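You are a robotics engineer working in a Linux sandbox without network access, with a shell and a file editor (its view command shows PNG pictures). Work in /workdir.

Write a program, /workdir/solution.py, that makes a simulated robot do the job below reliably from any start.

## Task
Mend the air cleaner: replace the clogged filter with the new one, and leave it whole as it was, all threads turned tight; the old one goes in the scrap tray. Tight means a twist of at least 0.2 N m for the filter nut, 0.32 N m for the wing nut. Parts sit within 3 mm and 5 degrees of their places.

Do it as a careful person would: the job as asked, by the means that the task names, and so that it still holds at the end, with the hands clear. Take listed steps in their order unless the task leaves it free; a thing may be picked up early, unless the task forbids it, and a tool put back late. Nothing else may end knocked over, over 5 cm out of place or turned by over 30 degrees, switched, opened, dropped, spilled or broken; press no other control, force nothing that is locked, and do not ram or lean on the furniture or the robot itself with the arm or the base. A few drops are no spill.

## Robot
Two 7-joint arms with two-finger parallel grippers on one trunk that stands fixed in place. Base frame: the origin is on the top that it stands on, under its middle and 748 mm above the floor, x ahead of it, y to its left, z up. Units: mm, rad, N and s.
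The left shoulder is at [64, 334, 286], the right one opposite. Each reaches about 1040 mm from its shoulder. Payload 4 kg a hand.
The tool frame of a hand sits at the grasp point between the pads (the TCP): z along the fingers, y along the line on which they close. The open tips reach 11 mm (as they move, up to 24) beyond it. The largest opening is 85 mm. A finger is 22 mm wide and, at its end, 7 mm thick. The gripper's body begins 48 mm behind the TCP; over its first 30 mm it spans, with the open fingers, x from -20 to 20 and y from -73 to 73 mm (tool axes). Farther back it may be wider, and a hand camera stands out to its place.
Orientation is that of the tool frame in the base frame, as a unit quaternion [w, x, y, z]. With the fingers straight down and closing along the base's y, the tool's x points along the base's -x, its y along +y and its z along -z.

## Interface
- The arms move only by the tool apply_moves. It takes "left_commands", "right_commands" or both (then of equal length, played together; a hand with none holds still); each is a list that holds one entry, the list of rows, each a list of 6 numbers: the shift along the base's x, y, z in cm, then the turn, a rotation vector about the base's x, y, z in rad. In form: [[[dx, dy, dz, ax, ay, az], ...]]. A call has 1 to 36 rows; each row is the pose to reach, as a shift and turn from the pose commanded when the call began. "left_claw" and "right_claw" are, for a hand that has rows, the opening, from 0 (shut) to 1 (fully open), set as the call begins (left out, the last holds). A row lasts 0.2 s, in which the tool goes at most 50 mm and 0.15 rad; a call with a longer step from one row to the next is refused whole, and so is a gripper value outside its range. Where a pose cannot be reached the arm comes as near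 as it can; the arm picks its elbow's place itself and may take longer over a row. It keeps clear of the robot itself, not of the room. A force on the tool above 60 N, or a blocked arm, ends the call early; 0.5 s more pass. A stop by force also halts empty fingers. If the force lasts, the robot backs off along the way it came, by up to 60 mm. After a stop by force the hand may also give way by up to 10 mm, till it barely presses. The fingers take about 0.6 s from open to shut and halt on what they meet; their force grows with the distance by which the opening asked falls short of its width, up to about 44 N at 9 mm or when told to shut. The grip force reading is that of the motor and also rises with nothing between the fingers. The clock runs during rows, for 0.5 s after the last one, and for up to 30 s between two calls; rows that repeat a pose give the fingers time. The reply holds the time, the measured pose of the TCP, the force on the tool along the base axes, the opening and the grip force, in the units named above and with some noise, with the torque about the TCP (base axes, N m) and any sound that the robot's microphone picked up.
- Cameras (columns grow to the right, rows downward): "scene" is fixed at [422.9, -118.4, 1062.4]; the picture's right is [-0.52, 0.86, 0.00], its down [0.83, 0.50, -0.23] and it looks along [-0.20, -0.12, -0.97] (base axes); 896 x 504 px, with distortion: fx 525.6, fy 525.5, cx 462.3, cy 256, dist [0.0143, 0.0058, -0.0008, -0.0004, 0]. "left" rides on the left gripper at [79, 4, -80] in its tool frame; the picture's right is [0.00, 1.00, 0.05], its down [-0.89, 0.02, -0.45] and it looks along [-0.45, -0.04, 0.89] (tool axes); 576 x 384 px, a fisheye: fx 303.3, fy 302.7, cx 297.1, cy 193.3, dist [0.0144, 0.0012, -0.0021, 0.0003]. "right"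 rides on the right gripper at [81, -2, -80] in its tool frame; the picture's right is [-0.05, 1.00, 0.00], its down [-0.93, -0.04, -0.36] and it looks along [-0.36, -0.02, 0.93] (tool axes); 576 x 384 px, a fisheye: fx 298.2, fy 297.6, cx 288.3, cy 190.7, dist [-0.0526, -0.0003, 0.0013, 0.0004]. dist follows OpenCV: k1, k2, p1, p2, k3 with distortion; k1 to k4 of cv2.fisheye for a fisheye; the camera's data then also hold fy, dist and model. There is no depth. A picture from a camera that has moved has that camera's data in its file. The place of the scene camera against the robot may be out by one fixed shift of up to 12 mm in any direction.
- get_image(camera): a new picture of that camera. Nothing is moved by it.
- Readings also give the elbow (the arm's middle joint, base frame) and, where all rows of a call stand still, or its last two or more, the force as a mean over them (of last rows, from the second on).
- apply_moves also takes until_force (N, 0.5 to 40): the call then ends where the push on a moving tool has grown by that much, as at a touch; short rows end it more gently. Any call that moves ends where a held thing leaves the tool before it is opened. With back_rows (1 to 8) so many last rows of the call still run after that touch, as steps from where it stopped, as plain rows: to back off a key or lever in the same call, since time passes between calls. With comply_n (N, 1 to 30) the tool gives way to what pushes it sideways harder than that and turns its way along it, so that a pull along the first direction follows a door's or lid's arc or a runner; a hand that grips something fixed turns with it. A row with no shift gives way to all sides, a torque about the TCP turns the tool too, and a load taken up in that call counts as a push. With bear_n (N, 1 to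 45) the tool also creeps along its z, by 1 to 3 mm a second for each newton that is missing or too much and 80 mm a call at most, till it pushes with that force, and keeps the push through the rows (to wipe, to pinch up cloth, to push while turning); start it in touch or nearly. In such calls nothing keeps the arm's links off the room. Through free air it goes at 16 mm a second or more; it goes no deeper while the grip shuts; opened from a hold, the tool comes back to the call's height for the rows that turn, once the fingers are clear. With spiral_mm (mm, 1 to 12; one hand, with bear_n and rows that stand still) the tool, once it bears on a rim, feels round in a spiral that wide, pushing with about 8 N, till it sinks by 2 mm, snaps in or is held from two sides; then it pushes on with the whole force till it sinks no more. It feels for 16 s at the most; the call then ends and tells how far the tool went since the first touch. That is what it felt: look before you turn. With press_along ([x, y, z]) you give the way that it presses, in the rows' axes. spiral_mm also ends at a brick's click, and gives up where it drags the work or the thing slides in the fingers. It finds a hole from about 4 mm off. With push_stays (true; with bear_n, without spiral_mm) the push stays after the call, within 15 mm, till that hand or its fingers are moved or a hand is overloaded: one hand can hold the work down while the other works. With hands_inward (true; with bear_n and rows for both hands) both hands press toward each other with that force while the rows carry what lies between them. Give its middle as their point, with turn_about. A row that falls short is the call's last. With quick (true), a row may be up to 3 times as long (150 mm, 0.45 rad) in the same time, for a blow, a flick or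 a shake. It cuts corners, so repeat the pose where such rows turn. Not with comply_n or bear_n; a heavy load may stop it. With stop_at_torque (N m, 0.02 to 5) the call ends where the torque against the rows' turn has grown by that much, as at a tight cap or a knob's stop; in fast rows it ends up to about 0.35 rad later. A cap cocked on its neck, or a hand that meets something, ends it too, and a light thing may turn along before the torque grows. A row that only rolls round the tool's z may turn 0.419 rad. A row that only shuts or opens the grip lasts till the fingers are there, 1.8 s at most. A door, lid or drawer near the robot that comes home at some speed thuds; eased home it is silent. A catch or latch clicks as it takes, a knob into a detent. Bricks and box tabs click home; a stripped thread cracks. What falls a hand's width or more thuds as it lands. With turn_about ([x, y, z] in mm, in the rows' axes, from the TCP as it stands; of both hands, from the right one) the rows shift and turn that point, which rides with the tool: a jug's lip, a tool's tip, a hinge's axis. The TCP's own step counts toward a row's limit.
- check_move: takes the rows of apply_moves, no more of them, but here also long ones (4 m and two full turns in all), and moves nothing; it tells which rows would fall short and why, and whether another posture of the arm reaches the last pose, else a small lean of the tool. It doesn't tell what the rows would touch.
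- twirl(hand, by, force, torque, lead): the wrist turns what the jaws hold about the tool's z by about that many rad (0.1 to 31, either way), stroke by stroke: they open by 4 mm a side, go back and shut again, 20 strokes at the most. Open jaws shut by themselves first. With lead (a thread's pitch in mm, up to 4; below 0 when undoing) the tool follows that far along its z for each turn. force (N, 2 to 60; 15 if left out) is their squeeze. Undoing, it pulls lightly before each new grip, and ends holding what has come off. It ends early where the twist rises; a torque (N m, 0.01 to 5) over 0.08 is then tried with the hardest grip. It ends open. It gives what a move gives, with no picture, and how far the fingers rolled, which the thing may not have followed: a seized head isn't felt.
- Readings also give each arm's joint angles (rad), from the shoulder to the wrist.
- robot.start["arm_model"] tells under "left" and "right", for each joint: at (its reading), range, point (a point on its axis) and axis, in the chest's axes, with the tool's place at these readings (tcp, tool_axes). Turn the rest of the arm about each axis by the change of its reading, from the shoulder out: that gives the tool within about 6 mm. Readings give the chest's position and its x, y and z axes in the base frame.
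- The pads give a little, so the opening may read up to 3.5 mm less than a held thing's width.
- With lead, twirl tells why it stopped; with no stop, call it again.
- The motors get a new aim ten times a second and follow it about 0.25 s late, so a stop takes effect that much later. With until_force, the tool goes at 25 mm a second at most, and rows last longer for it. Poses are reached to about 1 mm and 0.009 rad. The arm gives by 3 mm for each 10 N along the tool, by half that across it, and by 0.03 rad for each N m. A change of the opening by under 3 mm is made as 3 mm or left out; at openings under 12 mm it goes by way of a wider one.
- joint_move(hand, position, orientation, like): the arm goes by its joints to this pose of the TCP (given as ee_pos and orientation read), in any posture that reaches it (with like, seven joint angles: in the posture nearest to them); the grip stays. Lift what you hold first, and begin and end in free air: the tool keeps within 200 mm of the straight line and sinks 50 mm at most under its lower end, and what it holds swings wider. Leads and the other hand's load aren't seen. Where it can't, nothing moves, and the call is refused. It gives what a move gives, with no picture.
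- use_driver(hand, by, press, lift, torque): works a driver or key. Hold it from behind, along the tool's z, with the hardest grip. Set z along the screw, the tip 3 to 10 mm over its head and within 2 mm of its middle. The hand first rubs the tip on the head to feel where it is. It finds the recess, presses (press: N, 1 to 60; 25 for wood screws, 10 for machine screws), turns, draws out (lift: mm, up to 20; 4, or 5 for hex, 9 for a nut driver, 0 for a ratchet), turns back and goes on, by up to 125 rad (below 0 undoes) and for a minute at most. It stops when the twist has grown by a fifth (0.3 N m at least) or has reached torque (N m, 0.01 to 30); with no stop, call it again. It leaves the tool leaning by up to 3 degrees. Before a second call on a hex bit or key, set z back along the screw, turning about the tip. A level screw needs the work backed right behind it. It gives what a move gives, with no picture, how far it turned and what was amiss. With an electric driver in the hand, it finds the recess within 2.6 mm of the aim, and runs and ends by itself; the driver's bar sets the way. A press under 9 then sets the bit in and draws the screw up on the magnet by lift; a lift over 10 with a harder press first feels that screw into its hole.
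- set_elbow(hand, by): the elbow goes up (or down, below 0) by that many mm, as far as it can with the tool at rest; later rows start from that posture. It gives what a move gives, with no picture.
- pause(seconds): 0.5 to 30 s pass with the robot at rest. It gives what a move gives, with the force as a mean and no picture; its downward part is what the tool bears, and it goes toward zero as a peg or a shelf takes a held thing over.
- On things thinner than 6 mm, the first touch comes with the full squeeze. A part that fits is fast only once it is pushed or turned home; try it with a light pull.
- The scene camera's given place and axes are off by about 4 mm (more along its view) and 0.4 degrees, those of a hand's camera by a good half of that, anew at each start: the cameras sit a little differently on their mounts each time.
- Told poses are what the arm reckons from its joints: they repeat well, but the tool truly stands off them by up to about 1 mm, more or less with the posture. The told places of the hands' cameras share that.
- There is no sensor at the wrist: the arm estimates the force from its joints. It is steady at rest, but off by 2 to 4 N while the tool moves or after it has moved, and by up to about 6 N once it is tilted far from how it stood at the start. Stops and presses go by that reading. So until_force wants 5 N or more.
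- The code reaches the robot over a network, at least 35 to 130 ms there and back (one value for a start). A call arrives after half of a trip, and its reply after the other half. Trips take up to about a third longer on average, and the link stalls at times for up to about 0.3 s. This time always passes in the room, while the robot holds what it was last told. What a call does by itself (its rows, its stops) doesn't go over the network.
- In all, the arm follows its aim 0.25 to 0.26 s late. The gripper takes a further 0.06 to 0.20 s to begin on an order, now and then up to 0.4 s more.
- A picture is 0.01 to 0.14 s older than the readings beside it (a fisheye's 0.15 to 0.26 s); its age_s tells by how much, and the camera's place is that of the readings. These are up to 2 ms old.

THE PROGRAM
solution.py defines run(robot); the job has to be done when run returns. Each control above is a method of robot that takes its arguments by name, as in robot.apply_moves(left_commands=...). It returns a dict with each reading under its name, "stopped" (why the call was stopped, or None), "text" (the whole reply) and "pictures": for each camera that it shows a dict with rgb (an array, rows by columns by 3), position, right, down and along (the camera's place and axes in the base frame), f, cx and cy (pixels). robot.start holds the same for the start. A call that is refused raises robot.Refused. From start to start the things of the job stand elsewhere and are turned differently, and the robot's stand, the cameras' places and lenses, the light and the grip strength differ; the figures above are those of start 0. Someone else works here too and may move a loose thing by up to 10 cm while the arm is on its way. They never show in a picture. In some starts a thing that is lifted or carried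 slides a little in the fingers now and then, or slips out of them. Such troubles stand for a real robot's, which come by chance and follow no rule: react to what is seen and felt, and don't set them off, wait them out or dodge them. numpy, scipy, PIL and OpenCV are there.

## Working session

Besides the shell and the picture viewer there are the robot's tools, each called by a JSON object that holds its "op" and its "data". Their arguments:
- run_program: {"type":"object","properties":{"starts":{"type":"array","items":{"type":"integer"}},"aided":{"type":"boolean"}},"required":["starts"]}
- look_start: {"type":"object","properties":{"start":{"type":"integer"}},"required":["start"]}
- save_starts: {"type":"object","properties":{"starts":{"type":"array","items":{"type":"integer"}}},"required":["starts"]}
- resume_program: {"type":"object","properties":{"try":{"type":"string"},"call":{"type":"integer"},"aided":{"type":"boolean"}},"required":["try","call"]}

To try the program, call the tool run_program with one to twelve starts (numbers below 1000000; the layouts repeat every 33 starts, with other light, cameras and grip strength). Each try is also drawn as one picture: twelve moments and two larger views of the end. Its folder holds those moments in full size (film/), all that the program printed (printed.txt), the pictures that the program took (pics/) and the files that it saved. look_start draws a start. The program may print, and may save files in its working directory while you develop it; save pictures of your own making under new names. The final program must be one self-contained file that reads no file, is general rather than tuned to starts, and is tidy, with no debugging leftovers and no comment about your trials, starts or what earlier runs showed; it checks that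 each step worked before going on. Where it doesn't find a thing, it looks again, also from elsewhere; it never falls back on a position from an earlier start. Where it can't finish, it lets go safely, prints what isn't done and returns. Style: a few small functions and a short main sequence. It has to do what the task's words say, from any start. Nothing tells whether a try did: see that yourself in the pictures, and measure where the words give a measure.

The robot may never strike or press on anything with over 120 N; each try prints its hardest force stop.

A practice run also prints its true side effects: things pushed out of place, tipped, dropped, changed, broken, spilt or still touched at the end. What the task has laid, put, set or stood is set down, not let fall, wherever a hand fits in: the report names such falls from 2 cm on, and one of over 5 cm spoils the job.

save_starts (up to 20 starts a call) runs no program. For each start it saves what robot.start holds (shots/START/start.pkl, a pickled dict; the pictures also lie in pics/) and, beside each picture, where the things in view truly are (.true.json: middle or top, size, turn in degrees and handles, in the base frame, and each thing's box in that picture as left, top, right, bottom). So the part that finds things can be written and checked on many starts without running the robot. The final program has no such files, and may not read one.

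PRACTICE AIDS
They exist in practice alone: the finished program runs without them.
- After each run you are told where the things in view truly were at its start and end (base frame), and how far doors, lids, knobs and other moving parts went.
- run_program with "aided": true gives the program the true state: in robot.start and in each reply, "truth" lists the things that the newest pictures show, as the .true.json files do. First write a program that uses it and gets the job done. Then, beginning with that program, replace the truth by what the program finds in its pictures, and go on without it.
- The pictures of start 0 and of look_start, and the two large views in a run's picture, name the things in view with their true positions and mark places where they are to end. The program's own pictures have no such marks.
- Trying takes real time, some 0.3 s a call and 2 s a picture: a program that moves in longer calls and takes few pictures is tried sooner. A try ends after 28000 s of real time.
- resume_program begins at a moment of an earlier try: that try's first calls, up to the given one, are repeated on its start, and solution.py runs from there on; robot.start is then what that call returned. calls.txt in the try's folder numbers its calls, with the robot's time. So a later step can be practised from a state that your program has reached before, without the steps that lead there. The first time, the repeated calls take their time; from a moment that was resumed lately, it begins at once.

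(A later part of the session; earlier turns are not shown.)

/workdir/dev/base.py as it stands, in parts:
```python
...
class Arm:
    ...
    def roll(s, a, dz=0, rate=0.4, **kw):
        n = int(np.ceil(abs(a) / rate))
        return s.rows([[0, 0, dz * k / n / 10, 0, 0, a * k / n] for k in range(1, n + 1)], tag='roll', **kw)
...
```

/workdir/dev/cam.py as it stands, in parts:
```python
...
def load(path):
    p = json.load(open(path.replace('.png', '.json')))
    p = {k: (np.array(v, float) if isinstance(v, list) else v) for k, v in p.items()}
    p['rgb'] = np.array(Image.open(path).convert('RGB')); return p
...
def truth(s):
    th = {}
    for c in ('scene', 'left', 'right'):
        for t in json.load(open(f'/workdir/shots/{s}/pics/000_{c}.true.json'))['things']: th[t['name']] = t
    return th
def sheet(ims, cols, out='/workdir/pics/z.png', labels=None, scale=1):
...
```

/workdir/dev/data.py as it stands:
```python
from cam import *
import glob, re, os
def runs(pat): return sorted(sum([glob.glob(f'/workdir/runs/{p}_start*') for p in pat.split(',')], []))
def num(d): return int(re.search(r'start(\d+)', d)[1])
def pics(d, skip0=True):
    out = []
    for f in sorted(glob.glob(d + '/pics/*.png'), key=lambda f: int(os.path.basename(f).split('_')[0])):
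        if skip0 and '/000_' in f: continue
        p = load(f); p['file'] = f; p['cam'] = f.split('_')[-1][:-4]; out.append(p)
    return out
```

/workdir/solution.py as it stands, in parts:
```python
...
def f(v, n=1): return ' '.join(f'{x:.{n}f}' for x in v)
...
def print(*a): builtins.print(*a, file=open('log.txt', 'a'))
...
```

View /workdir/pics/z.png

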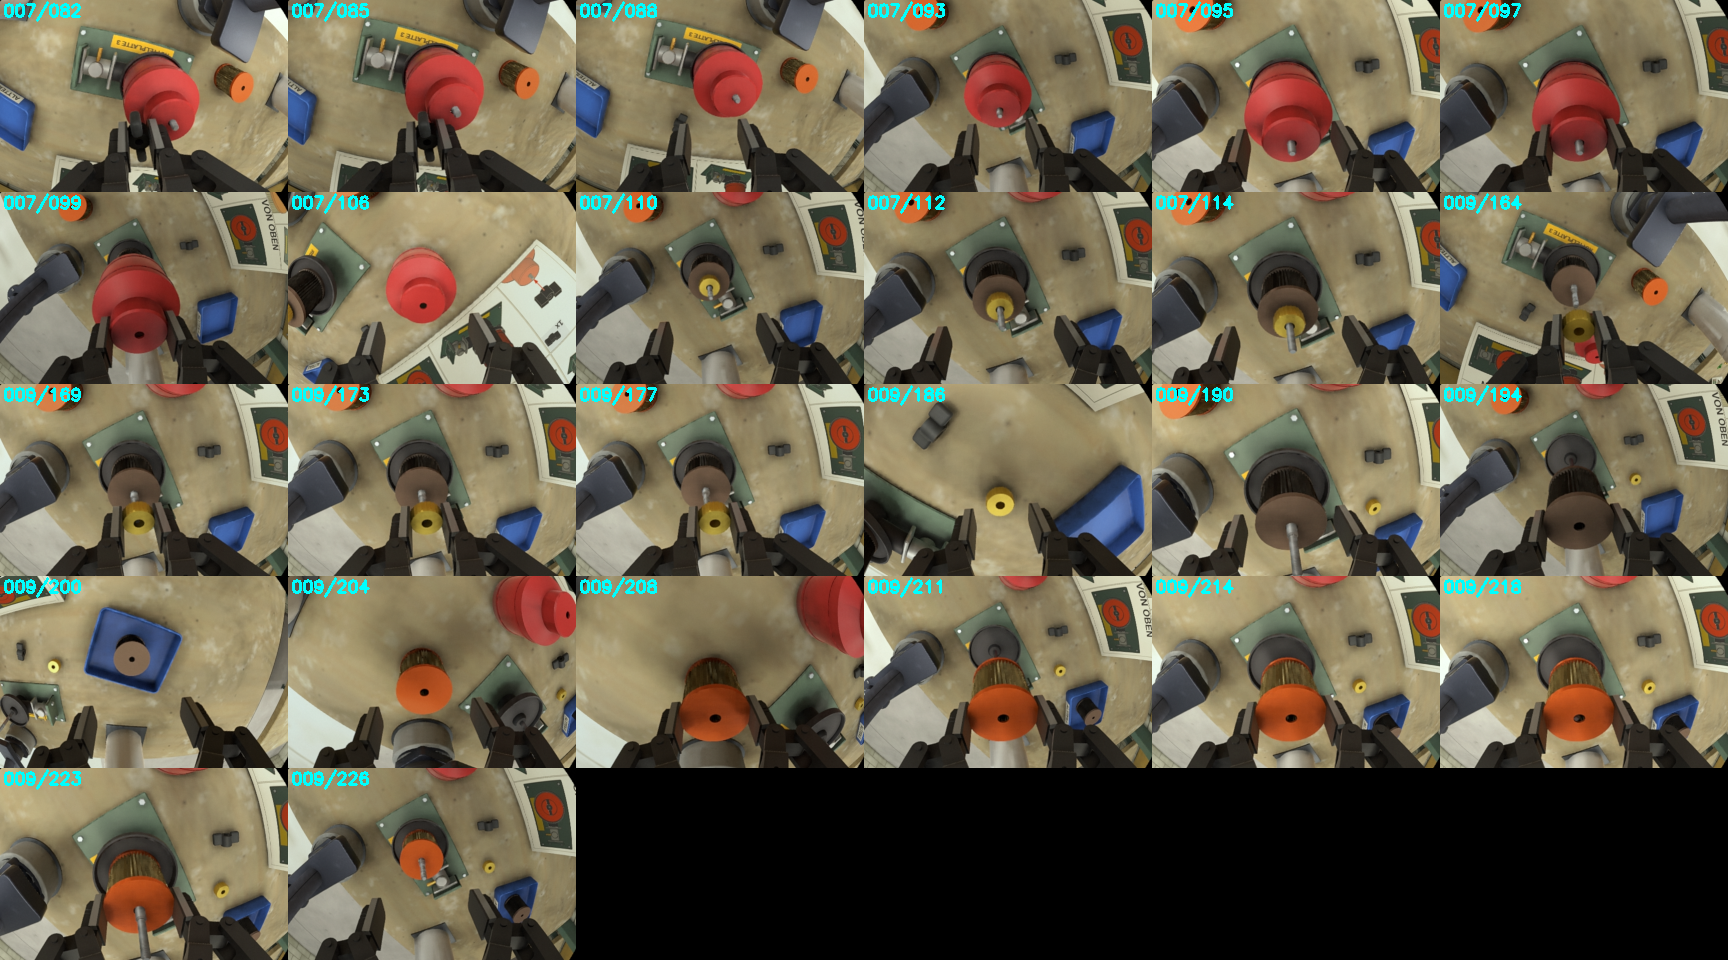

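```bash
mkdir -p /workdir/src; cd /workdir/src; cat > 1_head.py <<'E'
"""Replace the air cleaner's clogged filter.

Units are mm, rad, N and N m. A pose is [x, y, z, yaw, lean]: the yaw is the heading of the
tool's x, the lean a turn about the line on which the fingers close.
"""
import re
from dataclasses import dataclass

import cv2
import numpy as np
from numpy.linalg import norm
from scipy import ndimage
from scipy.spatial.transform import Rotation

STUD_HEIGHT = 151.5
PITCH = 1.0
TOOL_LENGTH = 309.5
SHOULDER_HEIGHT = 286.0
TIP_REACH = 24.0
TRIES = 5
CELL = 5
BENCH_GRID = np.dstack(np.mgrid[-200:600:CELL, -850:850:CELL]).astype(float)
TRUNK = [(0, 0, 55, 130), (55, 0, 35, 130), (-25, 0, 35, 600)]  # x, y, radius, top


class Trouble(Exception):
    """A step did not work."""


@dataclass(eq=False)
class Part:
    """A loose thing: its measures, and where it was last known to be."""
    name: str
    radius: float
    height: float
    waist: float = 0.0          # width where the fingers take it
    seat: float = 0.0           # height of its foot over the bench when it is on the stud
    tight: float = 0.0          # twist that counts as tight, for a nut
    on_stud: bool = True
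    xy: np.ndarray = None
    yaw: float = None           # heading of its wings, if it has any

    @property
    def grip(self):
        """Height of the TCP over the foot of the part when it is held."""
        return max(self.height + 4, TIP_REACH + 2)

    @property
    def opening(self):
        return float(np.clip(self.waist + 24, 56, 85))


def wrap(angle, period=2 * np.pi):
    return (angle + period / 2) % period - period / 2


def heading(angle):
    return np.stack([np.cos(angle), np.sin(angle)], -1)


def attitude(yaw, lean):
    return Rotation.from_euler('ZYX', [yaw, lean, np.pi])


def at_height(pose, z):
    return np.r_[pose[:2], z, pose[3:]]
E
cat > 2_arm.py <<'E'
class Arm:
    """One arm. It keeps track of the commanded pose, to which all rows are relative."""

    def __init__(self, robot, side):
        model = robot.start['arm_model'][side]
        self.robot, self.side, self.reply = robot, side, robot.start
        self.foot = np.array(model['point'][0][:2])
        self.outward = np.sign(self.foot[1])
        self.load = None
        self.parked = False
        self.sync()

    def read(self, name):
        return np.array(self.reply[f'{self.side}_{name}'])

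    def bearing(self, xy):
        return np.arctan2(xy[1] - self.foot[1], xy[0] - self.foot[0])

    @property
    def turn(self):
        return Rotation.from_quat(np.roll(self.read('orientation'), -1))

    @property
    def pose(self):
        """The measured pose; the wrist joint tells which full turn the yaw is in."""
        point = self.read('ee_pos')
        yaw, lean, _ = self.turn.as_euler('ZYX')
        rough = self.bearing(point) - self.outward * self.read('joint angles')[6]
        return np.r_[point, rough + wrap(yaw - rough), lean]

    def sync(self):
        self.aim, self.aim_turn = self.pose, self.turn

    def reaches(self, pose):
        wrist = pose[:3] - attitude(*pose[3:]).apply([0, 0, TOOL_LENGTH])
        return 250 < norm(wrist - [*self.foot, SHOULDER_HEIGHT]) < 705

    def rows(self, poses):
        rows = []
        for pose in poses:
            turn = (attitude(*pose[3:]) * self.aim_turn.inv()).as_rotvec()
            if abs(turn[2] - (pose[3] - self.aim[3])) > np.pi:
                turn *= 1 - 2 * np.pi / norm(turn)
            rows.append(np.r_[(pose[:3] - self.aim[:3]) / 10, turn].tolist())
        return {f'{self.side}_commands': [rows]}

    def play(self, poses, opening=None, **options):
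        """Go through the poses. True if a touch or twist that was asked for ended the move."""
        if len(poses) > 36:
            return self.play(poses[:36], opening, **options) or self.play(poses[36:], **options)
        if opening is not None:
            options[f'{self.side}_claw'] = opening / 85
            self.load = None
        self.reply = self.robot.apply_moves(**self.rows(poses), **options)
        self.aim, self.aim_turn = np.array(poses[-1]), attitude(*poses[-1][3:])
        stop = self.reply['stopped'] or ('out of reach' if 'out of reach' in self.reply['text'] else '')
        if "row's line" in stop:
            self.aim[2] = self.pose[2]
        elif stop or 'bear_n' in options:
            self.sync()
        if self.load and self.read('grip_width') < 0.5 * self.load.waist:
            lost, self.load = self.load, None
            raise Trouble(f'the {lost.name} slipped out of the hand')
        if stop and 'asked' not in stop:
            raise Trouble(f'the {self.side} arm stopped: {stop}')
        return bool(stop)

    def line(self, pose, step=20, rate=0.14, wait=0, **options):
        way = pose - self.aim
        count = int(max(norm(way[:3]) / step, norm(way[3:]) / rate)) + 1
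        return self.play([self.aim] * wait + list(np.linspace(self.aim, pose, count + 1)[1:]), **options)

    def to_height(self, z, **options):
        return self.line(at_height(self.aim, z), **options)

    def touch(self, z):
        """Feel the way to a height. True if something was met."""
        return self.to_height(z, step=4, until_force=7)

    def align(self, pose):
        """Come to rest in free air and take out what error is left."""
        self.play([self.aim])
        self.sync()
        self.line(pose)

    def swing(self, pose, cruise, **options):
        """Go up to the cruising height, round the arm's own foot, and down to the pose."""
        ends = np.array([at_height(end, max(end[2], cruise)) for end in (self.aim, pose)])
        polar = np.array([np.r_[norm(end[:2] - self.foot), self.bearing(end), end[2:]] for end in ends])
        way = polar[1] - polar[0]
        length = norm(way[:3] * [1, polar[:, 0].max(), 1])
        arc = np.linspace(*polar, int(max(length / 35, norm(way[3:]) / 0.14, abs(way[1]) / 0.14)) + 2)
        arc[:, :2] = self.foot + arc[:, :1] * heading(arc[:, 1])
        arc[:, 0] = np.minimum(arc[:, 0], max(*ends[:, 0], self.foot[0] + 270))
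        up = np.linspace(self.aim, ends[0], int((ends[0, 2] - self.aim[2]) / 30) + 2)
        down = np.linspace(ends[1], pose, int((ends[1, 2] - pose[2]) / 20) + 2)
        self.play([*up[1:], *arc[1:], *down[1:]], **options)

    def open(self, opening):
        self.play([self.aim], opening)

    def grasp(self, part):
        self.open(0)
        if not -6 < self.read('grip_width') - part.waist < 7:
            raise Trouble(f'the fingers did not get the {part.name}')
        self.load = part

    def look(self):
        return self.robot.get_image(camera=self.side)['pictures'][self.side]
E
cat > 3_stub.py <<'E'
def project(picture, points):
    """Pixels of base-frame points in a hand camera's (fisheye) picture."""
    axes = np.array([picture['right'], picture['down'], picture['along']])
    local = (points - np.array(picture['position'])) @ axes.T
    off_axis = norm(local[..., :2], axis=-1, keepdims=True) + 1e-9
    angle = np.arctan2(off_axis, local[..., 2:])
    bent = angle * np.polyval([*picture['dist'][::-1], 1], angle ** 2)
    return local[..., :2] / off_axis * bent * [picture['f'], picture['fy']] + [picture['cx'], picture['cy']]


def plan_view(picture, grid, z):
    """The picture laid onto a level plane: redness, yellowness and lightness, NaN where unseen."""
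    red, green, blue = cv2.split(np.log(cv2.GaussianBlur(np.float32(picture['rgb']), (0, 0), 0.7) + 8))
    pixels = project(picture, np.dstack([grid, np.full(grid.shape[:2], z)]))
    return cv2.remap(np.dstack([red - green, green - blue, red]), np.float32(pixels), None,
                     cv2.INTER_LINEAR, borderValue=[np.nan] * 3)


def bare_bench(picture):
    """The cells of BENCH_GRID in which the picture shows the bench's own colour."""
    view = plan_view(picture, BENCH_GRID, 0)
    middle = (abs(BENCH_GRID - [130, 0]) < [150, 450]).all(-1)
    colour = np.median(view[middle & (view[..., :2].sum(-1) > 0.15)], 0)
    alike = norm((view - colour) / [0.1, 0.16, 0.6], axis=-1) < 1
    alike = ndimage.binary_opening(ndimage.median_filter(alike, 5), iterations=2)
    patches = ndimage.label(alike)[0]
    return alike & np.isin(patches, patches[middle])


def sight(job, pictures, part):
    t = {t['name']: t for p in pictures for t in p['truth']}.get(part.name)
    if t is None: return False
    if t['tilt'] > 20: raise SystemError(f'tilted {t}')
    part.xy = np.array(t['centre'][:2])
    if part.name == 'wing nut': part.yaw = np.radians(t['yaw'])
    return True
E
cat > 4_job.py <<'E'
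class Job:
    """The arms, the things, and what has been learned about the bench."""

    def __init__(self, robot):
        self.arms = [Arm(robot, 'left'), Arm(robot, 'right')]
        self.wing_nut = Part('wing nut', 22, 20, 18, 142, tight=0.32)
        self.cover = Part('filter cover', 41, 94, 46, 48)
        self.nut = Part('filter nut', 13.3, 16, 26.5, 108, tight=0.2)
        self.old = Part('clogged filter', 28, 60, 56, 48)
        self.new = Part('new filter', 28, 60, 56, 48, on_stud=False)
        self.tray = Part('scrap tray', 88, 36, on_stud=False)
        self.parts = [self.wing_nut, self.cover, self.nut, self.old, self.new, self.tray]
        self.bench = 0.0            # z of the bench
        self.scale = 1.0            # size of this air cleaner against the nominal measures
        self.stud = None            # x, y of the stud
        self.main = None            # the arm that works at the stud
        self.stroke = None          # yaws between which that hand rolls there
        self.bare = None            # cells of BENCH_GRID free of fixed things

    def set_scale(self, scale):
        for part in self.parts[:-1]:
            for measure in ('radius', 'height', 'waist', 'seat'):
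                setattr(part, measure, getattr(part, measure) * scale / self.scale)
        self.scale = scale

    @property
    def stud_tip(self):
        return self.bench + STUD_HEIGHT * self.scale

    def cruise(self, load):
        return self.stud_tip + (12 + load.grip if load else 60)

    def go(self, arm, pose, **options):
        """Move an arm over everything to a pose, with the other arm out of its way."""
        for other in self.arms:
            if other is not arm:
                self.park(other)
        arm.parked = False
        arm.swing(pose, self.cruise(arm.load), **options)

    def park(self, arm):
        if not arm.parked:
            arm.swing(np.array([200, 700 * arm.outward, 400, 1.2 * arm.outward, 0]), self.cruise(None))
            arm.parked = True

    def standing(self, but):
        """What stands on the bench, as upright cylinders: x, y, radius, top."""
        loose = [(*part.xy, part.radius, self.bench + part.height + 5) for part in self.parts
                 if part is not but and not part.on_stud and part.xy is not None]
        columns = [(*arm.foot, 50, 600) for arm in self.arms]
        return np.array(loose + columns + TRUNK + [(*self.stud, self.cover.radius, self.stud_tip)])

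    def obstacles(self, xy, but):
        """The cylinders near a place. Unknown things are taken to rise steeply from their edges."""
        inside = ndimage.distance_transform_edt(~self.bare) * CELL
        near = (inside > 0) & (norm(BENCH_GRID - xy, axis=-1) < 170)
        unknown = np.c_[BENCH_GRID[near], np.zeros(near.sum()), self.bench + 1.7 * inside[near]]
        return np.r_[unknown, self.standing(but)]


def clearance(pose, opening, obstacles):
    """Least gap between the hand (tips, fingers, knuckles, body, camera) and the obstacles."""
    finger = np.array([(0, opening / 2 + 4, 20, 12), (0, opening / 2 + 14, -12, 18), (0, 53, -35, 24)])
    hand = np.r_[finger, finger * [1, -1, 1, 1], [(0, 0, -75, 48), (0, 0, -220, 48), (70, 0, -55, 35)]]
    points = pose[:3] + attitude(*pose[3:]).apply(hand[:, :3])
    beside = norm(points[:, None, :2] - obstacles[:, :2], axis=-1) - hand[:, 3:] - obstacles[:, 2]
    return np.maximum(beside, points[:, 2:] - obstacles[:, 3]).min()


def stance(job, arm, part, xy, lean, yaw=None, floor=0.0):
    """The best pose in which the arm can hold the part standing at xy, or None."""
    ahead = arm.bearing(xy)
    twists = np.linspace(-1.8, 1.8, 19) if yaw is None else wrap(yaw - ahead, np.pi) + np.pi * np.arange(-1, 2)
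    poses = [np.r_[xy, job.bench + floor + part.grip, ahead + twist, lean] for twist in twists if abs(twist) < 2.3]
    poses = [pose for pose in poses if arm.reaches(pose) and arm.reaches(at_height(pose, job.cruise(part)))]
    if not poses:
        return None
    obstacles = job.obstacles(xy, part)
    gaps = np.array([clearance(pose, part.opening, obstacles) for pose in poses])
    best = np.argmax(np.minimum(gaps, 15) - 3 * abs(np.array(poses)[:, 3] - ahead))
    return poses[best] if gaps[best] > 2 else None


def taker(job, part, xy, **where):
    """An arm and a pose for the part at xy: upright and with the main arm where that can be."""
    for lean in (0, 0.2, -0.2, 0.4, -0.4, 0.6, -0.6):
        for arm in sorted(job.arms, key=lambda arm: arm is not job.main):
            pose = stance(job, arm, part, xy, lean, **where)
            if pose is not None:
                return arm, pose
    raise Trouble(f'no hand can get to the {part.name} or to its place')


def free_spot(job, part, holds):
    """A clear place on the bench that suits every (arm, lean), as a pose for the first of them."""
    room = ndimage.distance_transform_edt(job.bare) * CELL
    for x, y, radius, _ in job.standing(part):
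        room = np.minimum(room, norm(BENCH_GRID - [x, y], axis=-1) - radius - 20)
    merit = np.minimum(room - part.radius, 50) - 0.05 * norm(BENCH_GRID - job.stud, axis=-1)
    usable = (room > part.radius + 10) & (BENCH_GRID[..., 0] > 0) & (BENCH_GRID % 15 == 0).all(-1)
    for xy in BENCH_GRID[usable][np.argsort(-merit[usable])]:
        poses = [stance(job, arm, part, xy, lean) for arm, lean in holds]
        if all(pose is not None for pose in poses):
            return poses[0]
    raise Trouble(f'there is no free place for the {part.name}')


def survey(job):
    """Look over the bench with both hands; find the cleaner, the new filter and the tray."""
    pictures = []
    for arm in sorted(job.arms, key=lambda arm: -arm.aim[1] * arm.outward):
        arm.swing(np.array([300, 420 * arm.outward, 400, 0, 0]), 0)
        pictures.append(arm.look())
    for arm in job.arms:
        job.go(arm, np.array([300, 130 * arm.outward, 400, 0, 0]))
        pictures.append(arm.look())
    for part in (job.cover, job.new, job.tray):
        if not sight(job, pictures, part):
            raise Trouble(f'the {part.name} was not found')
    job.bare = sum(bare_bench(picture).astype(int) for picture in pictures) >= 2
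    job.bare |= norm(BENCH_GRID - job.new.xy, axis=-1) < 50
    job.bare |= norm(BENCH_GRID - job.tray.xy, axis=-1) < 100
    job.stud = job.cover.xy
    job.main = min(job.arms, key=lambda arm: abs(norm(job.stud - arm.foot) - 470))


def feel_top(arm, expected, margin):
    """Height of the surface under the nearly shut fingertips."""
    arm.to_height(expected + TIP_REACH + margin)
    if not arm.touch(expected + TIP_REACH - margin):
        raise Trouble('nothing was felt where a surface should be')
    top = arm.pose[2] - TIP_REACH
    arm.to_height(arm.aim[2] + 10)
    return top


def measure(job):
    """Feel the heights of the bench and the cleaner, and find how far the hand can roll over it."""
    arm = job.main
    job.set_scale(1.1)
    job.go(arm, at_height(free_spot(job, job.nut, [(arm, 0)]), 130), opening=0)
    job.bench = feel_top(arm, 0, 25)
    job.go(arm, np.r_[job.stud, job.cruise(None), arm.bearing(job.stud) / 2, 0], opening=85)
    sight(job, [arm.look()], job.wing_nut)
    job.stud = job.wing_nut.xy
    arm.line(np.r_[job.stud, arm.aim[2:]], opening=0, wait=3)
    job.set_scale(1)
    nominal = job.wing_nut.seat + job.wing_nut.height
    job.set_scale((feel_top(arm, job.bench + nominal, 25) - job.bench) / nominal)
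    arm.to_height(job.cruise(None), opening=85)
    job.stroke = find_stroke(job)
    for yaw in np.linspace(*job.stroke[::-1], 3):
        arm.line(np.r_[job.stud, job.cruise(None), yaw, 0], rate=0.28)
        arm.play([arm.aim])
        arm.look()


def find_stroke(job):
    """The half turn over the stud, or as much of it as there is, that strains the arm least."""
    arm, limits = job.main, []
    for way in (-0.1, 0.1):
        poses = [np.r_[job.stud, job.bench + job.nut.seat + job.nut.grip, way * k, 0] for k in range(33)]
        short = re.search(r'row (\d+)', arm.robot.check_move(**arm.rows(poses))['text'])
        limits.append(way * (int(short[1]) - 2 if short else 32))
    length = min(np.pi, limits[1] - limits[0])
    if length < 2.4:
        raise Trouble('the hand has no room to turn the nuts')
    slack = min(0.3, (limits[1] - limits[0] - length) / 2)
    first = np.clip(arm.bearing(job.stud) - length / 2, limits[0] + slack, limits[1] - length - slack)
    return first, first + length


def pick(job, part):
    """Take a part from the bench, looking again on the way down. Returns the arm that holds it."""
    for _ in range(TRIES):
        arm, pose = taker(job, part, part.xy, yaw=part.yaw)
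        job.go(arm, at_height(pose, job.cruise(None)), opening=85)
        locate(job, arm, part)
        if norm(part.xy - pose[:2]) > 12:
            continue
        arm.line(np.r_[part.xy, pose[2] + 45, pose[3:]])
        locate(job, arm, part)
        if norm(part.xy - arm.aim[:2]) > 8 or part.yaw is not None and abs(wrap(part.yaw - pose[3], np.pi)) > 0.25:
            continue
        arm.open(part.opening)
        arm.align(np.r_[part.xy, pose[2] + 30, pose[3:]])
        if arm.touch(pose[2]) and arm.aim[2] > pose[2] + 4:
            continue
        arm.grasp(part)
        arm.look()
        return arm
    raise Trouble(f'the {part.name} could not be picked up')


def locate(job, arm, part):
    if not sight(job, [arm.look()], part):
        raise SystemError(f'the {part.name} was not found')


def set_down(job, arm, pose):
    """Stand the held part at the pose, by touch, and draw the hand up."""
    part = arm.load
    job.go(arm, at_height(pose, job.cruise(part)))
    arm.look()
    arm.to_height(pose[2] + 20)
    if not arm.touch(pose[2] - 10):
        raise Trouble(f'there is nothing to stand the {part.name} on')
    part.xy, part.yaw = pose[:2], None if part.yaw is None else pose[3]
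    arm.open(part.opening)
    arm.to_height(pose[2] + 45)
    arm.open(85)
    locate(job, arm, part)


def is_free(arm):
    """Pull lightly at the held nut, to feel whether a thread holds it."""
    before = arm.pose[2]
    arm.to_height(before + 4)
    return arm.pose[2] > before + 2.5


def unscrew(job, part):
    """Turn a nut off stroke by stroke; ends holding it. Each half turn also shows the stud's axis."""
    arm, (first, last), z = job.main, job.stroke, job.main.aim[2]
    for _ in range(30):
        start = arm.pose
        z += PITCH * (last - start[3]) / (2 * np.pi)
        arm.line(np.r_[arm.aim[:2], z, last, 0], rate=0.3)
        middle = (start[:2] + arm.pose[:2]) / 2
        if is_free(arm):
            return
        if last - start[3] > 2.7:
            job.stud = (job.stud + middle) / 2
        arm.line(np.r_[job.stud, z, first, 0], rate=0.35, wait=2, opening=part.opening)
        arm.grasp(part)
    raise Trouble(f'the {part.name} does not come off')


def take_off(job, part):
    """Take the uppermost part off the stud; ends holding it over the stud."""
    arm, (first, last) = job.main, job.stroke
    yaw = first if part.tight else (first + last) / 2
    if part.yaw is not None:
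        yaw = np.clip(first - 0.2 + (part.yaw - first + 0.2) % np.pi, first, last)
    job.go(arm, np.r_[job.stud, job.cruise(None), yaw, 0], opening=14)
    part.seat = feel_top(arm, job.bench + part.seat + part.height, 8) - job.bench - part.height
    arm.open(part.opening)
    arm.look()
    if arm.touch(job.bench + part.seat + part.grip) and arm.aim[2] > job.bench + part.seat + part.grip + 3:
        raise Trouble(f'the fingers do not get round the {part.name}')
    arm.grasp(part)
    if part.tight:
        unscrew(job, part)
    arm.look()
    arm.to_height(job.cruise(part), step=10)
    part.on_stud, part.xy = False, job.stud
    arm.look()


def put_aside(job, part):
    take_off(job, part)
    set_down(job, job.main, free_spot(job, part, [(job.main, 0)]))


def scrap(job, part):
    arm, pose = taker(job, part, job.tray.xy, floor=4)
    take_off(job, part)
    if arm is not job.main or pose[4]:
        set_down(job, job.main, free_spot(job, part, [(job.main, 0), (arm, pose[4])]))
        job.force = arm, pose[4]
        pick(job, part)
    job.go(arm, at_height(pose, job.cruise(part)))
    locate(job, arm, job.tray)
    set_down(job, arm, stance(job, arm, part, job.tray.xy, pose[4], floor=4))


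def tighten(job, part):
    """Turn the seated nut on in small steps until its twist is well over what is asked."""
    arm, twists = job.main, [0.0]
    while arm.aim[3] > job.stroke[0] and len(twists) < 25:
        arm.line(arm.aim - [0, 0, 0, 0.04, 0])
        twists.append(arm.read('ft_torque')[2])
        arm.look()
        if np.mean(twists[-2:]) > part.tight + 0.22:
            return True
    return len(twists) > 8 and np.mean(twists[-8:]) > part.tight + 0.08


def screw_on(job, part):
    arm, (first, last) = job.main, job.stroke
    lowest = job.bench + part.seat + part.grip
    arm.line(np.r_[arm.aim[:3], first, 0], rate=0.25, bear_n=5)
    z = arm.pose[2]
    arm.look()
    if is_free(arm):
        raise Trouble(f'the {part.name} did not catch the thread')
    for _ in range(30):
        z = max(z - PITCH / 2, lowest)
        arm.line(np.r_[job.stud, z + PITCH / 2, last, 0], rate=0.35, wait=2, opening=part.opening)
        arm.grasp(part)
        if arm.line(np.r_[job.stud, z, first, 0], rate=0.25, stop_at_torque=0.25) and tighten(job, part):
            return
    raise Trouble(f'the {part.name} does not get tight')


def put_on(job, part):
    arm = pick(job, part)
    if arm is not job.main or abs(arm.aim[4]) > 0.1:
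        set_down(job, arm, free_spot(job, part, [(arm, arm.aim[4]), (job.main, 0)]))
        arm = pick(job, part)
    pose = np.r_[job.stud, job.cruise(part), job.stroke[1] if part.tight else np.mean(job.stroke), 0]
    job.go(arm, pose)
    arm.look()
    arm.align(pose)
    seated = job.bench + part.seat + part.grip
    arm.touch(seated - 6)
    arm.look()
    if arm.aim[2] > seated + (12 if part is job.nut else 8.5 if part.tight else 4):
        arm.play([arm.aim] * 2, bear_n=8, spiral_mm=6)
        arm.look()
    if part.tight:
        screw_on(job, part)
    arm.open(part.opening)
    arm.to_height(job.cruise(None))
    arm.look()
    arm.line(np.r_[job.stud, arm.aim[2:]], opening=14, wait=2)
    top = job.bench + part.seat + part.height
    if abs(feel_top(arm, top, 12) - top) > 2.5:
        raise Trouble(f'the {part.name} is not down on its seat')


def run(robot):
    job = Job(robot)
    survey(job)
    measure(job)
    for part in (job.wing_nut, job.cover, job.nut):
        put_aside(job, part)
    scrap(job, job.old)
    job.new.seat = job.old.seat
    for part in (job.new, job.nut, job.cover, job.wing_nut):
        put_on(job, part)
    job.park(job.main)
E
python - <<'E'
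s=open('4_job.py').read()
s=s.replace("""def taker(job, part, xy, **where):
    \"\"\"An arm and a pose for the part at xy: upright and with the main arm where that can be.\"\"\"
    for lean in (0, 0.2, -0.2, 0.4, -0.4, 0.6, -0.6):
        for arm in sorted(job.arms, key=lambda arm: arm is not job.main):
            pose = stance(job, arm, part, xy, lean, **where)
            if pose is not None:
                return arm, pose
""","""def taker(job, part, xy, wish, **where):
    \"\"\"An arm and a pose for the part at xy: the wished (arm, lean) if that can be, else the most upright.\"\"\"
    for arm, lean in [wish] + [(arm, lean) for lean in (0, 0.2, -0.2, 0.4, -0.4, 0.6, -0.6) for arm in job.arms]:
        pose = stance(job, arm, part, xy, lean, **where)
        if pose is not None:
            return arm, pose
""")
s=s.replace("def pick(job, part):","def pick(job, part, wish):").replace("taker(job, part, part.xy, yaw","taker(job, part, part.xy, wish, yaw").replace("taker(job, part, job.tray.xy, floor","taker(job, part, job.tray.xy, (job.main, 0), floor")
s=s.replace("        job.force = arm, pose[4]\n        pick(job, part)","        pick(job, part, (arm, pose[4]))").replace("arm = pick(job, part)","arm = pick(job, part, (job.main, 0))")
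open('4_job.py','w').write(s)
E
cat > 9_debug.py <<'E'
import sys, json, time, traceback
_run = run
def _f(v, n=1): return ' '.join(f'{x:.{n}f}' for x in np.ravel(v))
def _log(*a): print(*a, file=open('log.txt', 'a'))
class _Spy:
    def __init__(s, robot):
        s.robot, s.start, s.Refused, s.n, s.last = robot, robot.start, robot.Refused, 0, robot.start
    def where(s):
        names = [f.name for f in traceback.extract_stack()[:-2]]
        names = [n for n in names[len(names) - names[::-1].index('run'):] if n not in ('play', 'attempt', '<lambda>', '<listcomp>')]
        if len(names) > 2 and names[-2] in ('to_height', 'align'): names = names[:-1]
        if len(names) > 2 and names[-2] in ('touch', 'go', 'grasp', 'park'): names = names[:-1]
        return '/'.join(names[-3:])
    def apply_moves(s, **kw):
        r = s.last = s.robot.apply_moves(**kw); s.n += 1
        h = 'left' if 'left_commands' in kw else 'right'; g = lambda k: r[f'{h}_{k}']
        e = Rotation.from_quat(np.roll(g('orientation'), -1)).as_euler('ZYX')
        extra = [l for l in r['text'].split('\n') if not l.startswith(('left_', 'right_', 'chest', 'clock')) and 'joints allow' not in l and 'stops so far' not in l]
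        extra = [re.sub(r'stopped in row.*force on the tool changed.*', 'TOUCH', re.sub(r'stopped in row.*torque grew.*', 'TORQUE', l)) for l in extra]
        _log(f"{s.n} {r['clock']:.0f} {h[0]} {s.where()} p={_f(g('ee_pos'))} y={e[0]:.2f}" + (f" l={e[1]:.2f}" if abs(e[1]) > .02 else '') + f" F={_f(g('contact_force'), 0)} Tz={g('ft_torque')[2]:.2f} w={g('grip_width')}", *extra)
        return r
    def check_move(s, **kw):
        r = s.robot.check_move(**kw); s.n += 1
        _log(s.n, 'check', r['text'][:110]); return r
    def get_image(s, camera):
        r = s.robot.get_image(camera=camera); s.n += 1
        T = r.get('truth', [])
        if STUB: r['pictures'][camera]['truth'] = T
        part = None; f = sys._getframe()
        while f and part is None: part = f.f_locals.get('part'); f = f.f_back
        name = getattr(part, 'name', None)
        json.dump(dict(n=s.n, cam=camera, where=s.where(), part=name, truth=T, **{k: s.last.get(f'{camera}_{k}') for k in ('ee_pos', 'orientation', 'grip_width')}), o := open('views.jsonl', 'a'), default=lambda a: np.array(a).tolist()); o.write('\n'); o.close()
        _log(s.n, 'PIC', s.where(), *[f"{t['name']} c={_f(t['centre'], 0)} foot={t['foot_top_z'][0]} yaw={t['yaw']} tilt={t['tilt']}" for t in T if t['name'] == name])
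        return r
    def __getattr__(s, k):
        def call(**kw):
            r = getattr(s.robot, k)(**kw); s.n += 1; _log(s.n, k); return r
        return call
def run(robot):
    try: _run(_Spy(robot)); print('END cpu', round(time.process_time()))
    except Exception as e:
        _log(traceback.format_exc()); print('FAIL', repr(e)[:200])
E
cat > ../dev/build.py <<'E'
import sys
mode=sys.argv[1]
fs={'stub':['1_head','2_arm','3_stub','4_job','9_debug'],'debug':['1_head','2_arm','3_vision','4_job','9_debug'],'final':['1_head','2_arm','3_vision','4_job']}[mode]
s='\n\n\n'.join(open(f'/workdir/src/{f}.py').read().strip('\n') for f in fs)+'\n'
if mode!='final': s+=f'STUB = {mode=="stub"}\n'
open('/workdir/solution.py','w').write(s); compile(s,'s','exec'); print(len(s.split('\n')),'lines')
E
python ../dev/build.py stub
```

```text
603 lines
```

```bash
cd /workdir/dev; cat > plan.py <<'E'
from data import *
import sys,types,time; sys.path.insert(0,'/workdir')
import solution as S
ims=[];lab=[];seen=set()
for d in runs(sys.argv[1]):
    L=num(d)%33
    if L in seen: continue
    seen.add(L); T=truth(L); t0=time.time()
    P=[p for p in pics(d) if p['cam']!='scene'][:4]
    job=S.Job(types.SimpleNamespace(start=start(L))); G=S.BENCH_GRID
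    blue=sum((S.plan_view(p,G,20)[...,:2].sum(-1)<-0.5).astype(int) for p in P)>=2
    job.tray.xy=np.median(G[blue],0); job.new.xy=np.array(T['new filter']['centre'][:2]); job.stud=np.array(T['filter cover']['centre'][:2])
    job.bare=sum(S.bare_bench(p).astype(int) for p in P)>=2
    job.bare|=S.norm(G-job.new.xy,axis=-1)<50; job.bare|=S.norm(G-job.tray.xy,axis=-1)<100
    m=job.main=min(job.arms,key=lambda a:abs(S.norm(job.stud-a.foot)-470))
    job.bench=T['new filter']['foot_top_z'][0]; job.set_scale(T['filter cover']['size'][2]/94)
    im=cv2.resize(np.dstack([job.bare*90]*3).astype(np.uint8),None,fx=1.6,fy=1.6); out=[]
    px=lambda xy:tuple(((np.array(xy)-G[0,0])/5*1.6)[::-1].astype(int).tolist())
    def draw(part,pose,col):
        cv2.circle(im,px(pose[:2]),int(part.radius/5*1.6),col,-1)
        if len(pose)>2: cv2.line(im,px(pose[:2]),px(pose[:2]+80*S.heading(pose[3])),(255,255,255))
    draw(job.tray,job.tray.xy,(0,0,200)); draw(job.cover,job.stud,(0,200,0))
    try:
        for part,col in ((job.wing_nut,(255,0,255)),(job.cover,(255,0,0)),(job.nut,(255,255,0))):
            pose=S.free_spot(job,part,[(m,0)]); part.xy=pose[:2]; part.on_stud=False; draw(part,pose,col)
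        a,pose=S.taker(job,job.old,job.tray.xy,(m,0),floor=4); draw(job.old,pose,(120,70,30)); out.append(('tray',a.side,pose[4]))
        if a is not m or pose[4]: draw(job.old,S.free_spot(job,job.old,[(m,0),(a,pose[4])]),(120,70,30))
        a,pose=S.taker(job,job.new,job.new.xy,(m,0)); draw(job.new,pose,(255,130,0)); out.append(('new',a.side,pose[4]))
        if a is not m or pose[4]: draw(job.new,S.free_spot(job,job.new,[(a,pose[4]),(m,0)]),(255,180,100))
    except S.Trouble as e: out.append(e)
    print(L,m.side,round(S.norm(job.stud-m.foot)),out,round(time.time()-t0,1))
    ims.append(im[::-1,::-1].copy()); lab.append(f'L{L} {m.side}')
sheet(ims,3,labels=lab)
E
python plan.py 011,012
```

```text
0 left 518 [('tray', 'left', np.float64(0.0)), ('new', 'right', np.float64(0.0)), Trouble('there is no free place for the new filter')] 2.1
5 right 553 [('tray', 'right', np.float64(0.0)), ('new', 'left', np.float64(0.0))] 0.5
11 left 483 [('tray', 'right', np.float64(0.0)), ('new', 'left', np.float64(0.0))] 0.6
16 right 651 [('tray', 'left', np.float64(0.0)), ('new', 'right', np.float64(0.0))] 0.4
22 left 459 [('tray', 'right', np.float64(0.2)), ('new', 'left', np.float64(0.0))] 1.9
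27 right 502 [('tray', 'left', np.float64(0.0)), ('new', 'left', np.float64(0.2))] 0.5
1 left 495 [('tray', 'right', np.float64(0.0)), ('new', 'right', np.float64(0.0))] 0.4
2 left 390 [('tray', 'left', np.float64(0.0)), ('new', 'left', np.float64(0.0))] 0.4
3 right 417 [('tray', 'left', np.float64(0.0)), ('new', 'right', np.float64(0.0))] 4.9
4 right 499 [('tray', 'left', np.float64(0.0)), ('new', 'right', np.float64(0.0))] 1.8
9 left 605 [('tray', 'left', np.float64(0.0)), ('new', 'right', np.float64(0.0))] 1.1
12 left 481 [('tray', 'left', np.float64(0.0)), ('new', 'left', np.float64(0.0))] 0.5
18 right 648 [('tray', 'left', np.float64(0.0)), ('new', 'right', np.float64(0.0))] 0.5
23 right 520 [('tray', 'right', np.float64(0.0)), ('new', 'left', np.float64(0.2))] 0.6
```

View /workdir/pics/z.png

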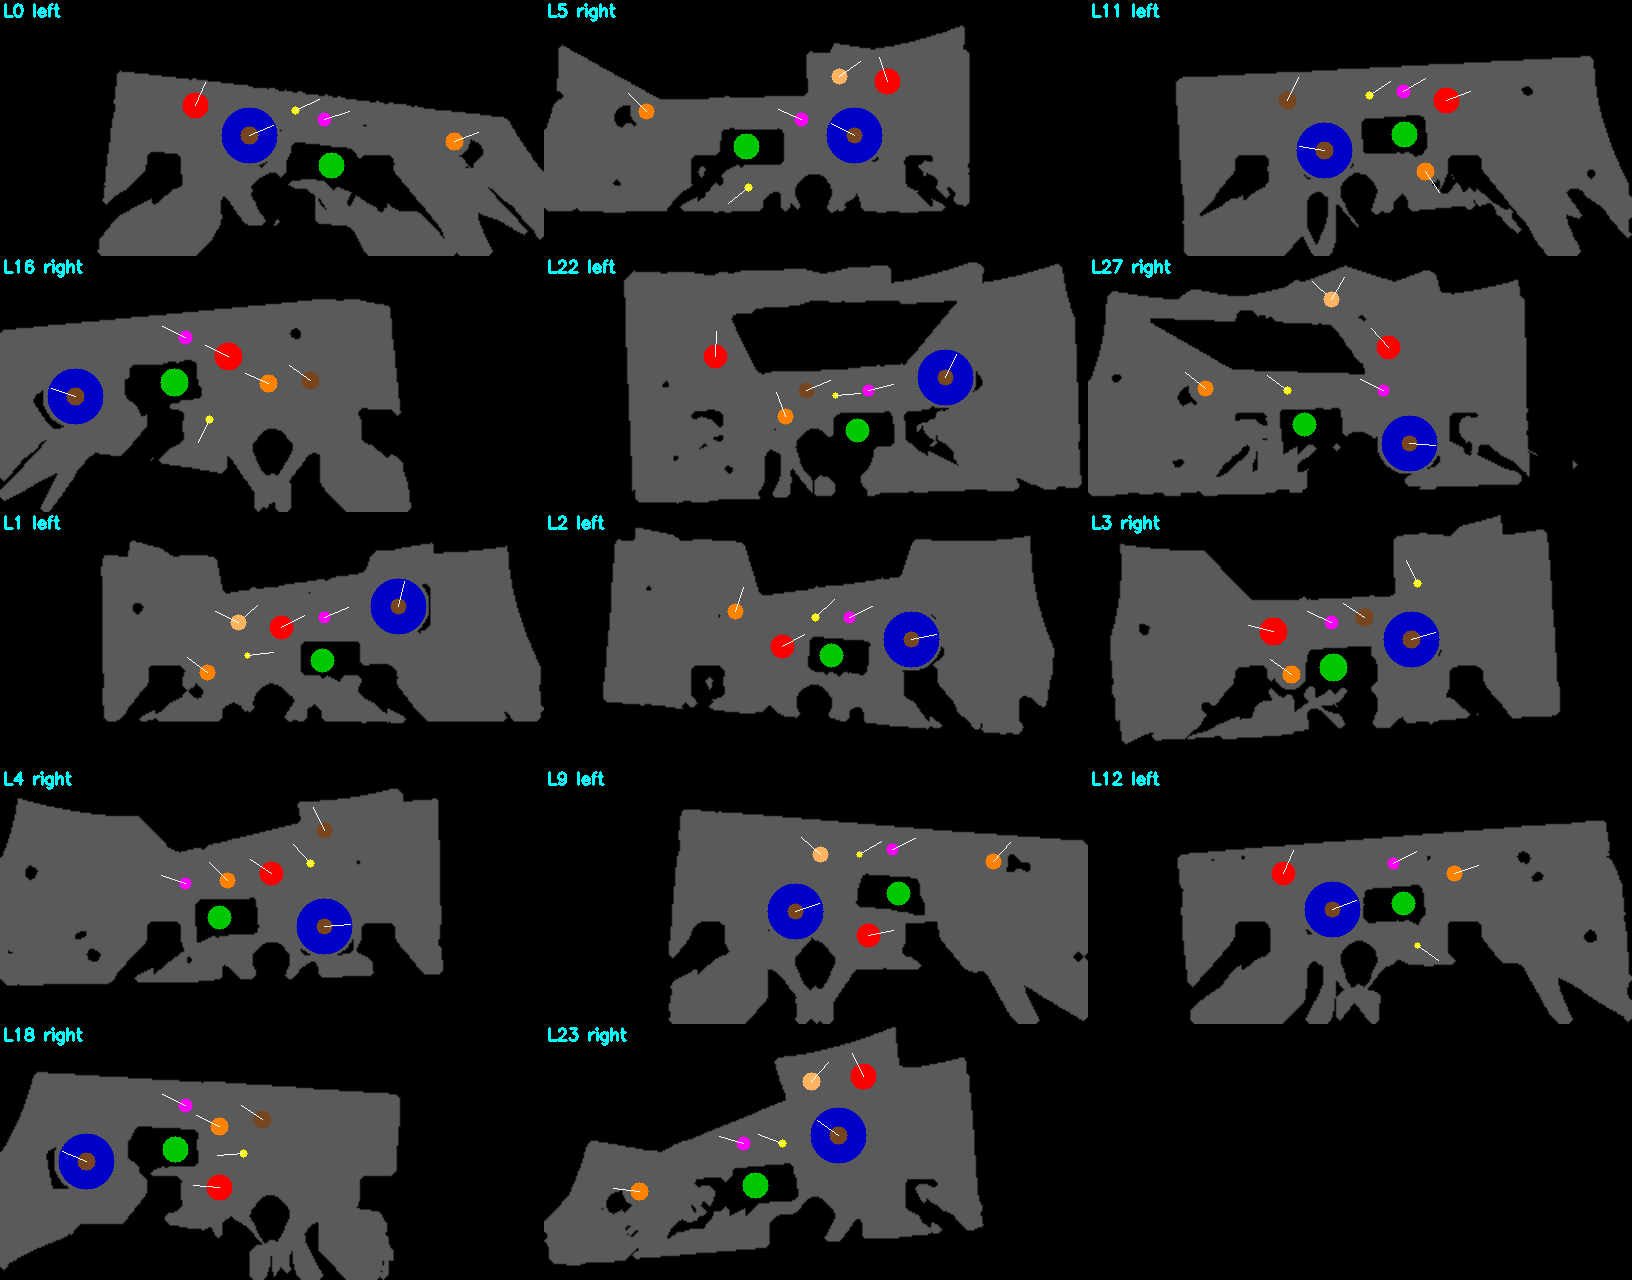

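```bash
cd /workdir/src; cat > ../dev/ed.py <<'E'
def sub(f,*pairs):
    p=f'/workdir/src/{f}.py'; s=open(p).read()
    for a,b in zip(pairs[::2],pairs[1::2]):
        assert s.count(a)==1,(s.count(a),a); s=s.replace(a,b)
    open(p,'w').write(s)
E
cd ../dev; python - <<'E'
from ed import sub
sub('3_stub',"""    alike = ndimage.binary_opening(ndimage.median_filter(alike, 5), iterations=2)
    patches = ndimage.label(alike)[0]
    return alike & np.isin(patches, patches[middle])
""","""    smooth = norm(np.gradient(view[..., 2] - view[..., :2].sum(-1)), axis=0) < 0.09
    alike = ndimage.binary_opening(ndimage.median_filter(alike, 5) & smooth, iterations=3)
    patches = ndimage.label(alike)[0]
    alike &= np.bincount(patches[middle], minlength=patches.max() + 1)[patches] > 400
    stains = ndimage.label(~alike)[0]
    return alike | (np.bincount(stains.ravel())[stains] < 70)
""")
sub('4_job',"""    for x, y, radius, _ in job.standing(part):
        room = np.minimum(room, norm(BENCH_GRID - [x, y], axis=-1) - radius - 20)
    merit = np.minimum(room - part.radius, 50) - 0.05 * norm(BENCH_GRID - job.stud, axis=-1)
""","""    for x, y, radius, _ in job.standing(part):
        room = np.minimum(room, norm(BENCH_GRID - [x, y], axis=-1) - radius - 15)
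    merit = np.minimum(room - part.radius, 50) - norm((BENCH_GRID - [230, job.stud[1]]) * [0.2, 0.04], axis=-1)
    if job.relay is not None and len(holds) == 1:
        merit -= np.maximum(part.radius + 100 - norm(BENCH_GRID - job.relay, axis=-1), 0)
""","""        self.bare = None            # cells of BENCH_GRID free of fixed things
""","""        self.bare = None            # cells of BENCH_GRID free of fixed things
        self.relay = None           # a place kept free for passing a filter from hand to hand
""","""    job.go(arm, at_height(free_spot(job, job.nut, [(arm, 0)]), 130), opening=0)
""","""    pose = free_spot(job, job.old, [(arm, 0)] + [(other, 0) for other in job.arms if other is not arm])
    job.relay = pose[:2]
    job.go(arm, at_height(pose, 130), opening=0)
""")
s=open('plan.py').read().replace("    try:\n","    try:\n        job.relay=S.free_spot(job,job.old,[(a,0) for a in job.arms])[:2]\n").replace("    print(L,","    if any(isinstance(o,Exception) for o in out): print(L,").replace("sheet(ims,3,labels=lab)","sheet(ims,4,labels=lab,scale=0.7)")
open('plan.py','w').write(s)
E
python build.py stub; python plan.py 011,012
```

```text
611 lines
```

View /workdir/pics/z.png

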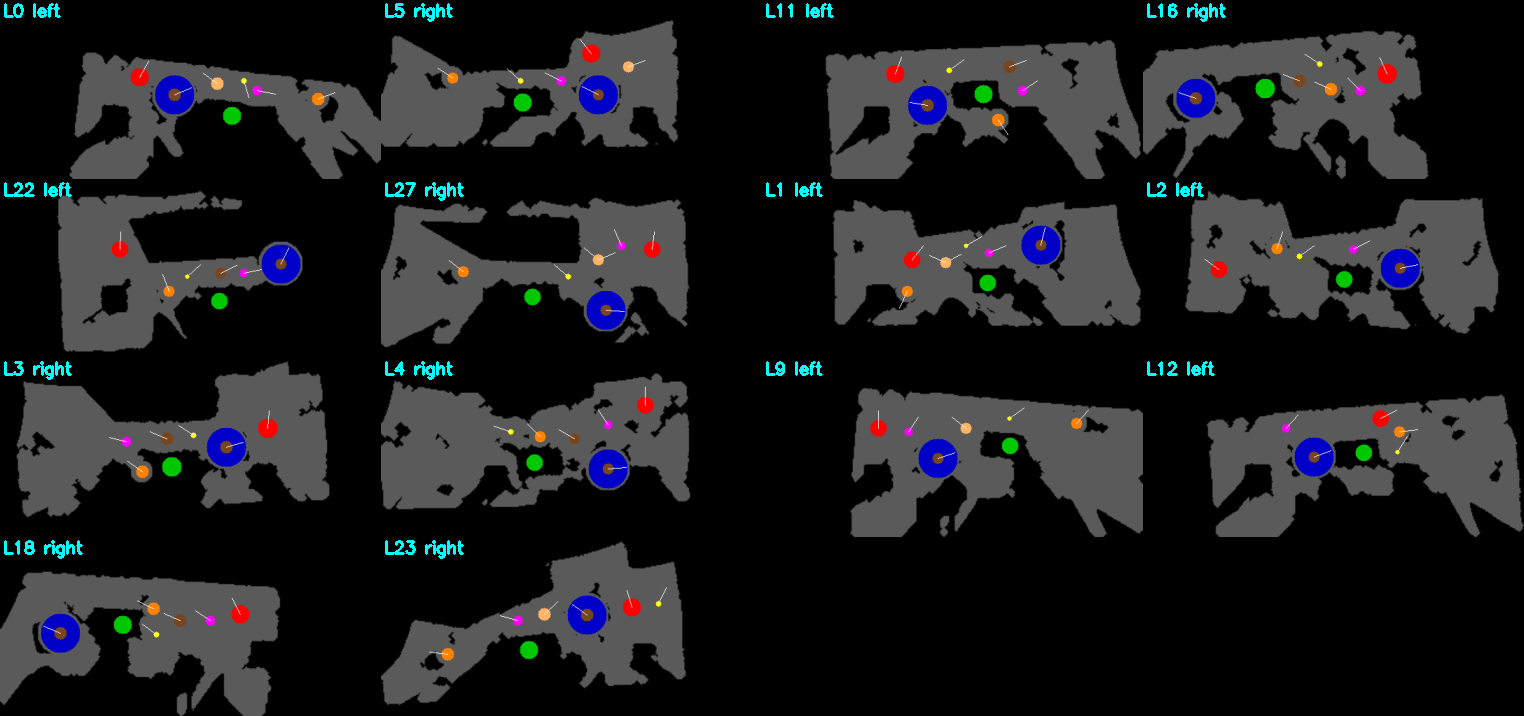

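```bash
cd /workdir/dev; python - <<'E'
from ed import sub
sub('3_stub',"axis=0) < 0.09","axis=0) < 0.13","& smooth, iterations=3","& smooth, iterations=2","[patches] > 400","[patches] > 200")
E
python build.py stub; python plan.py 011,012
```

```text
611 lines
```

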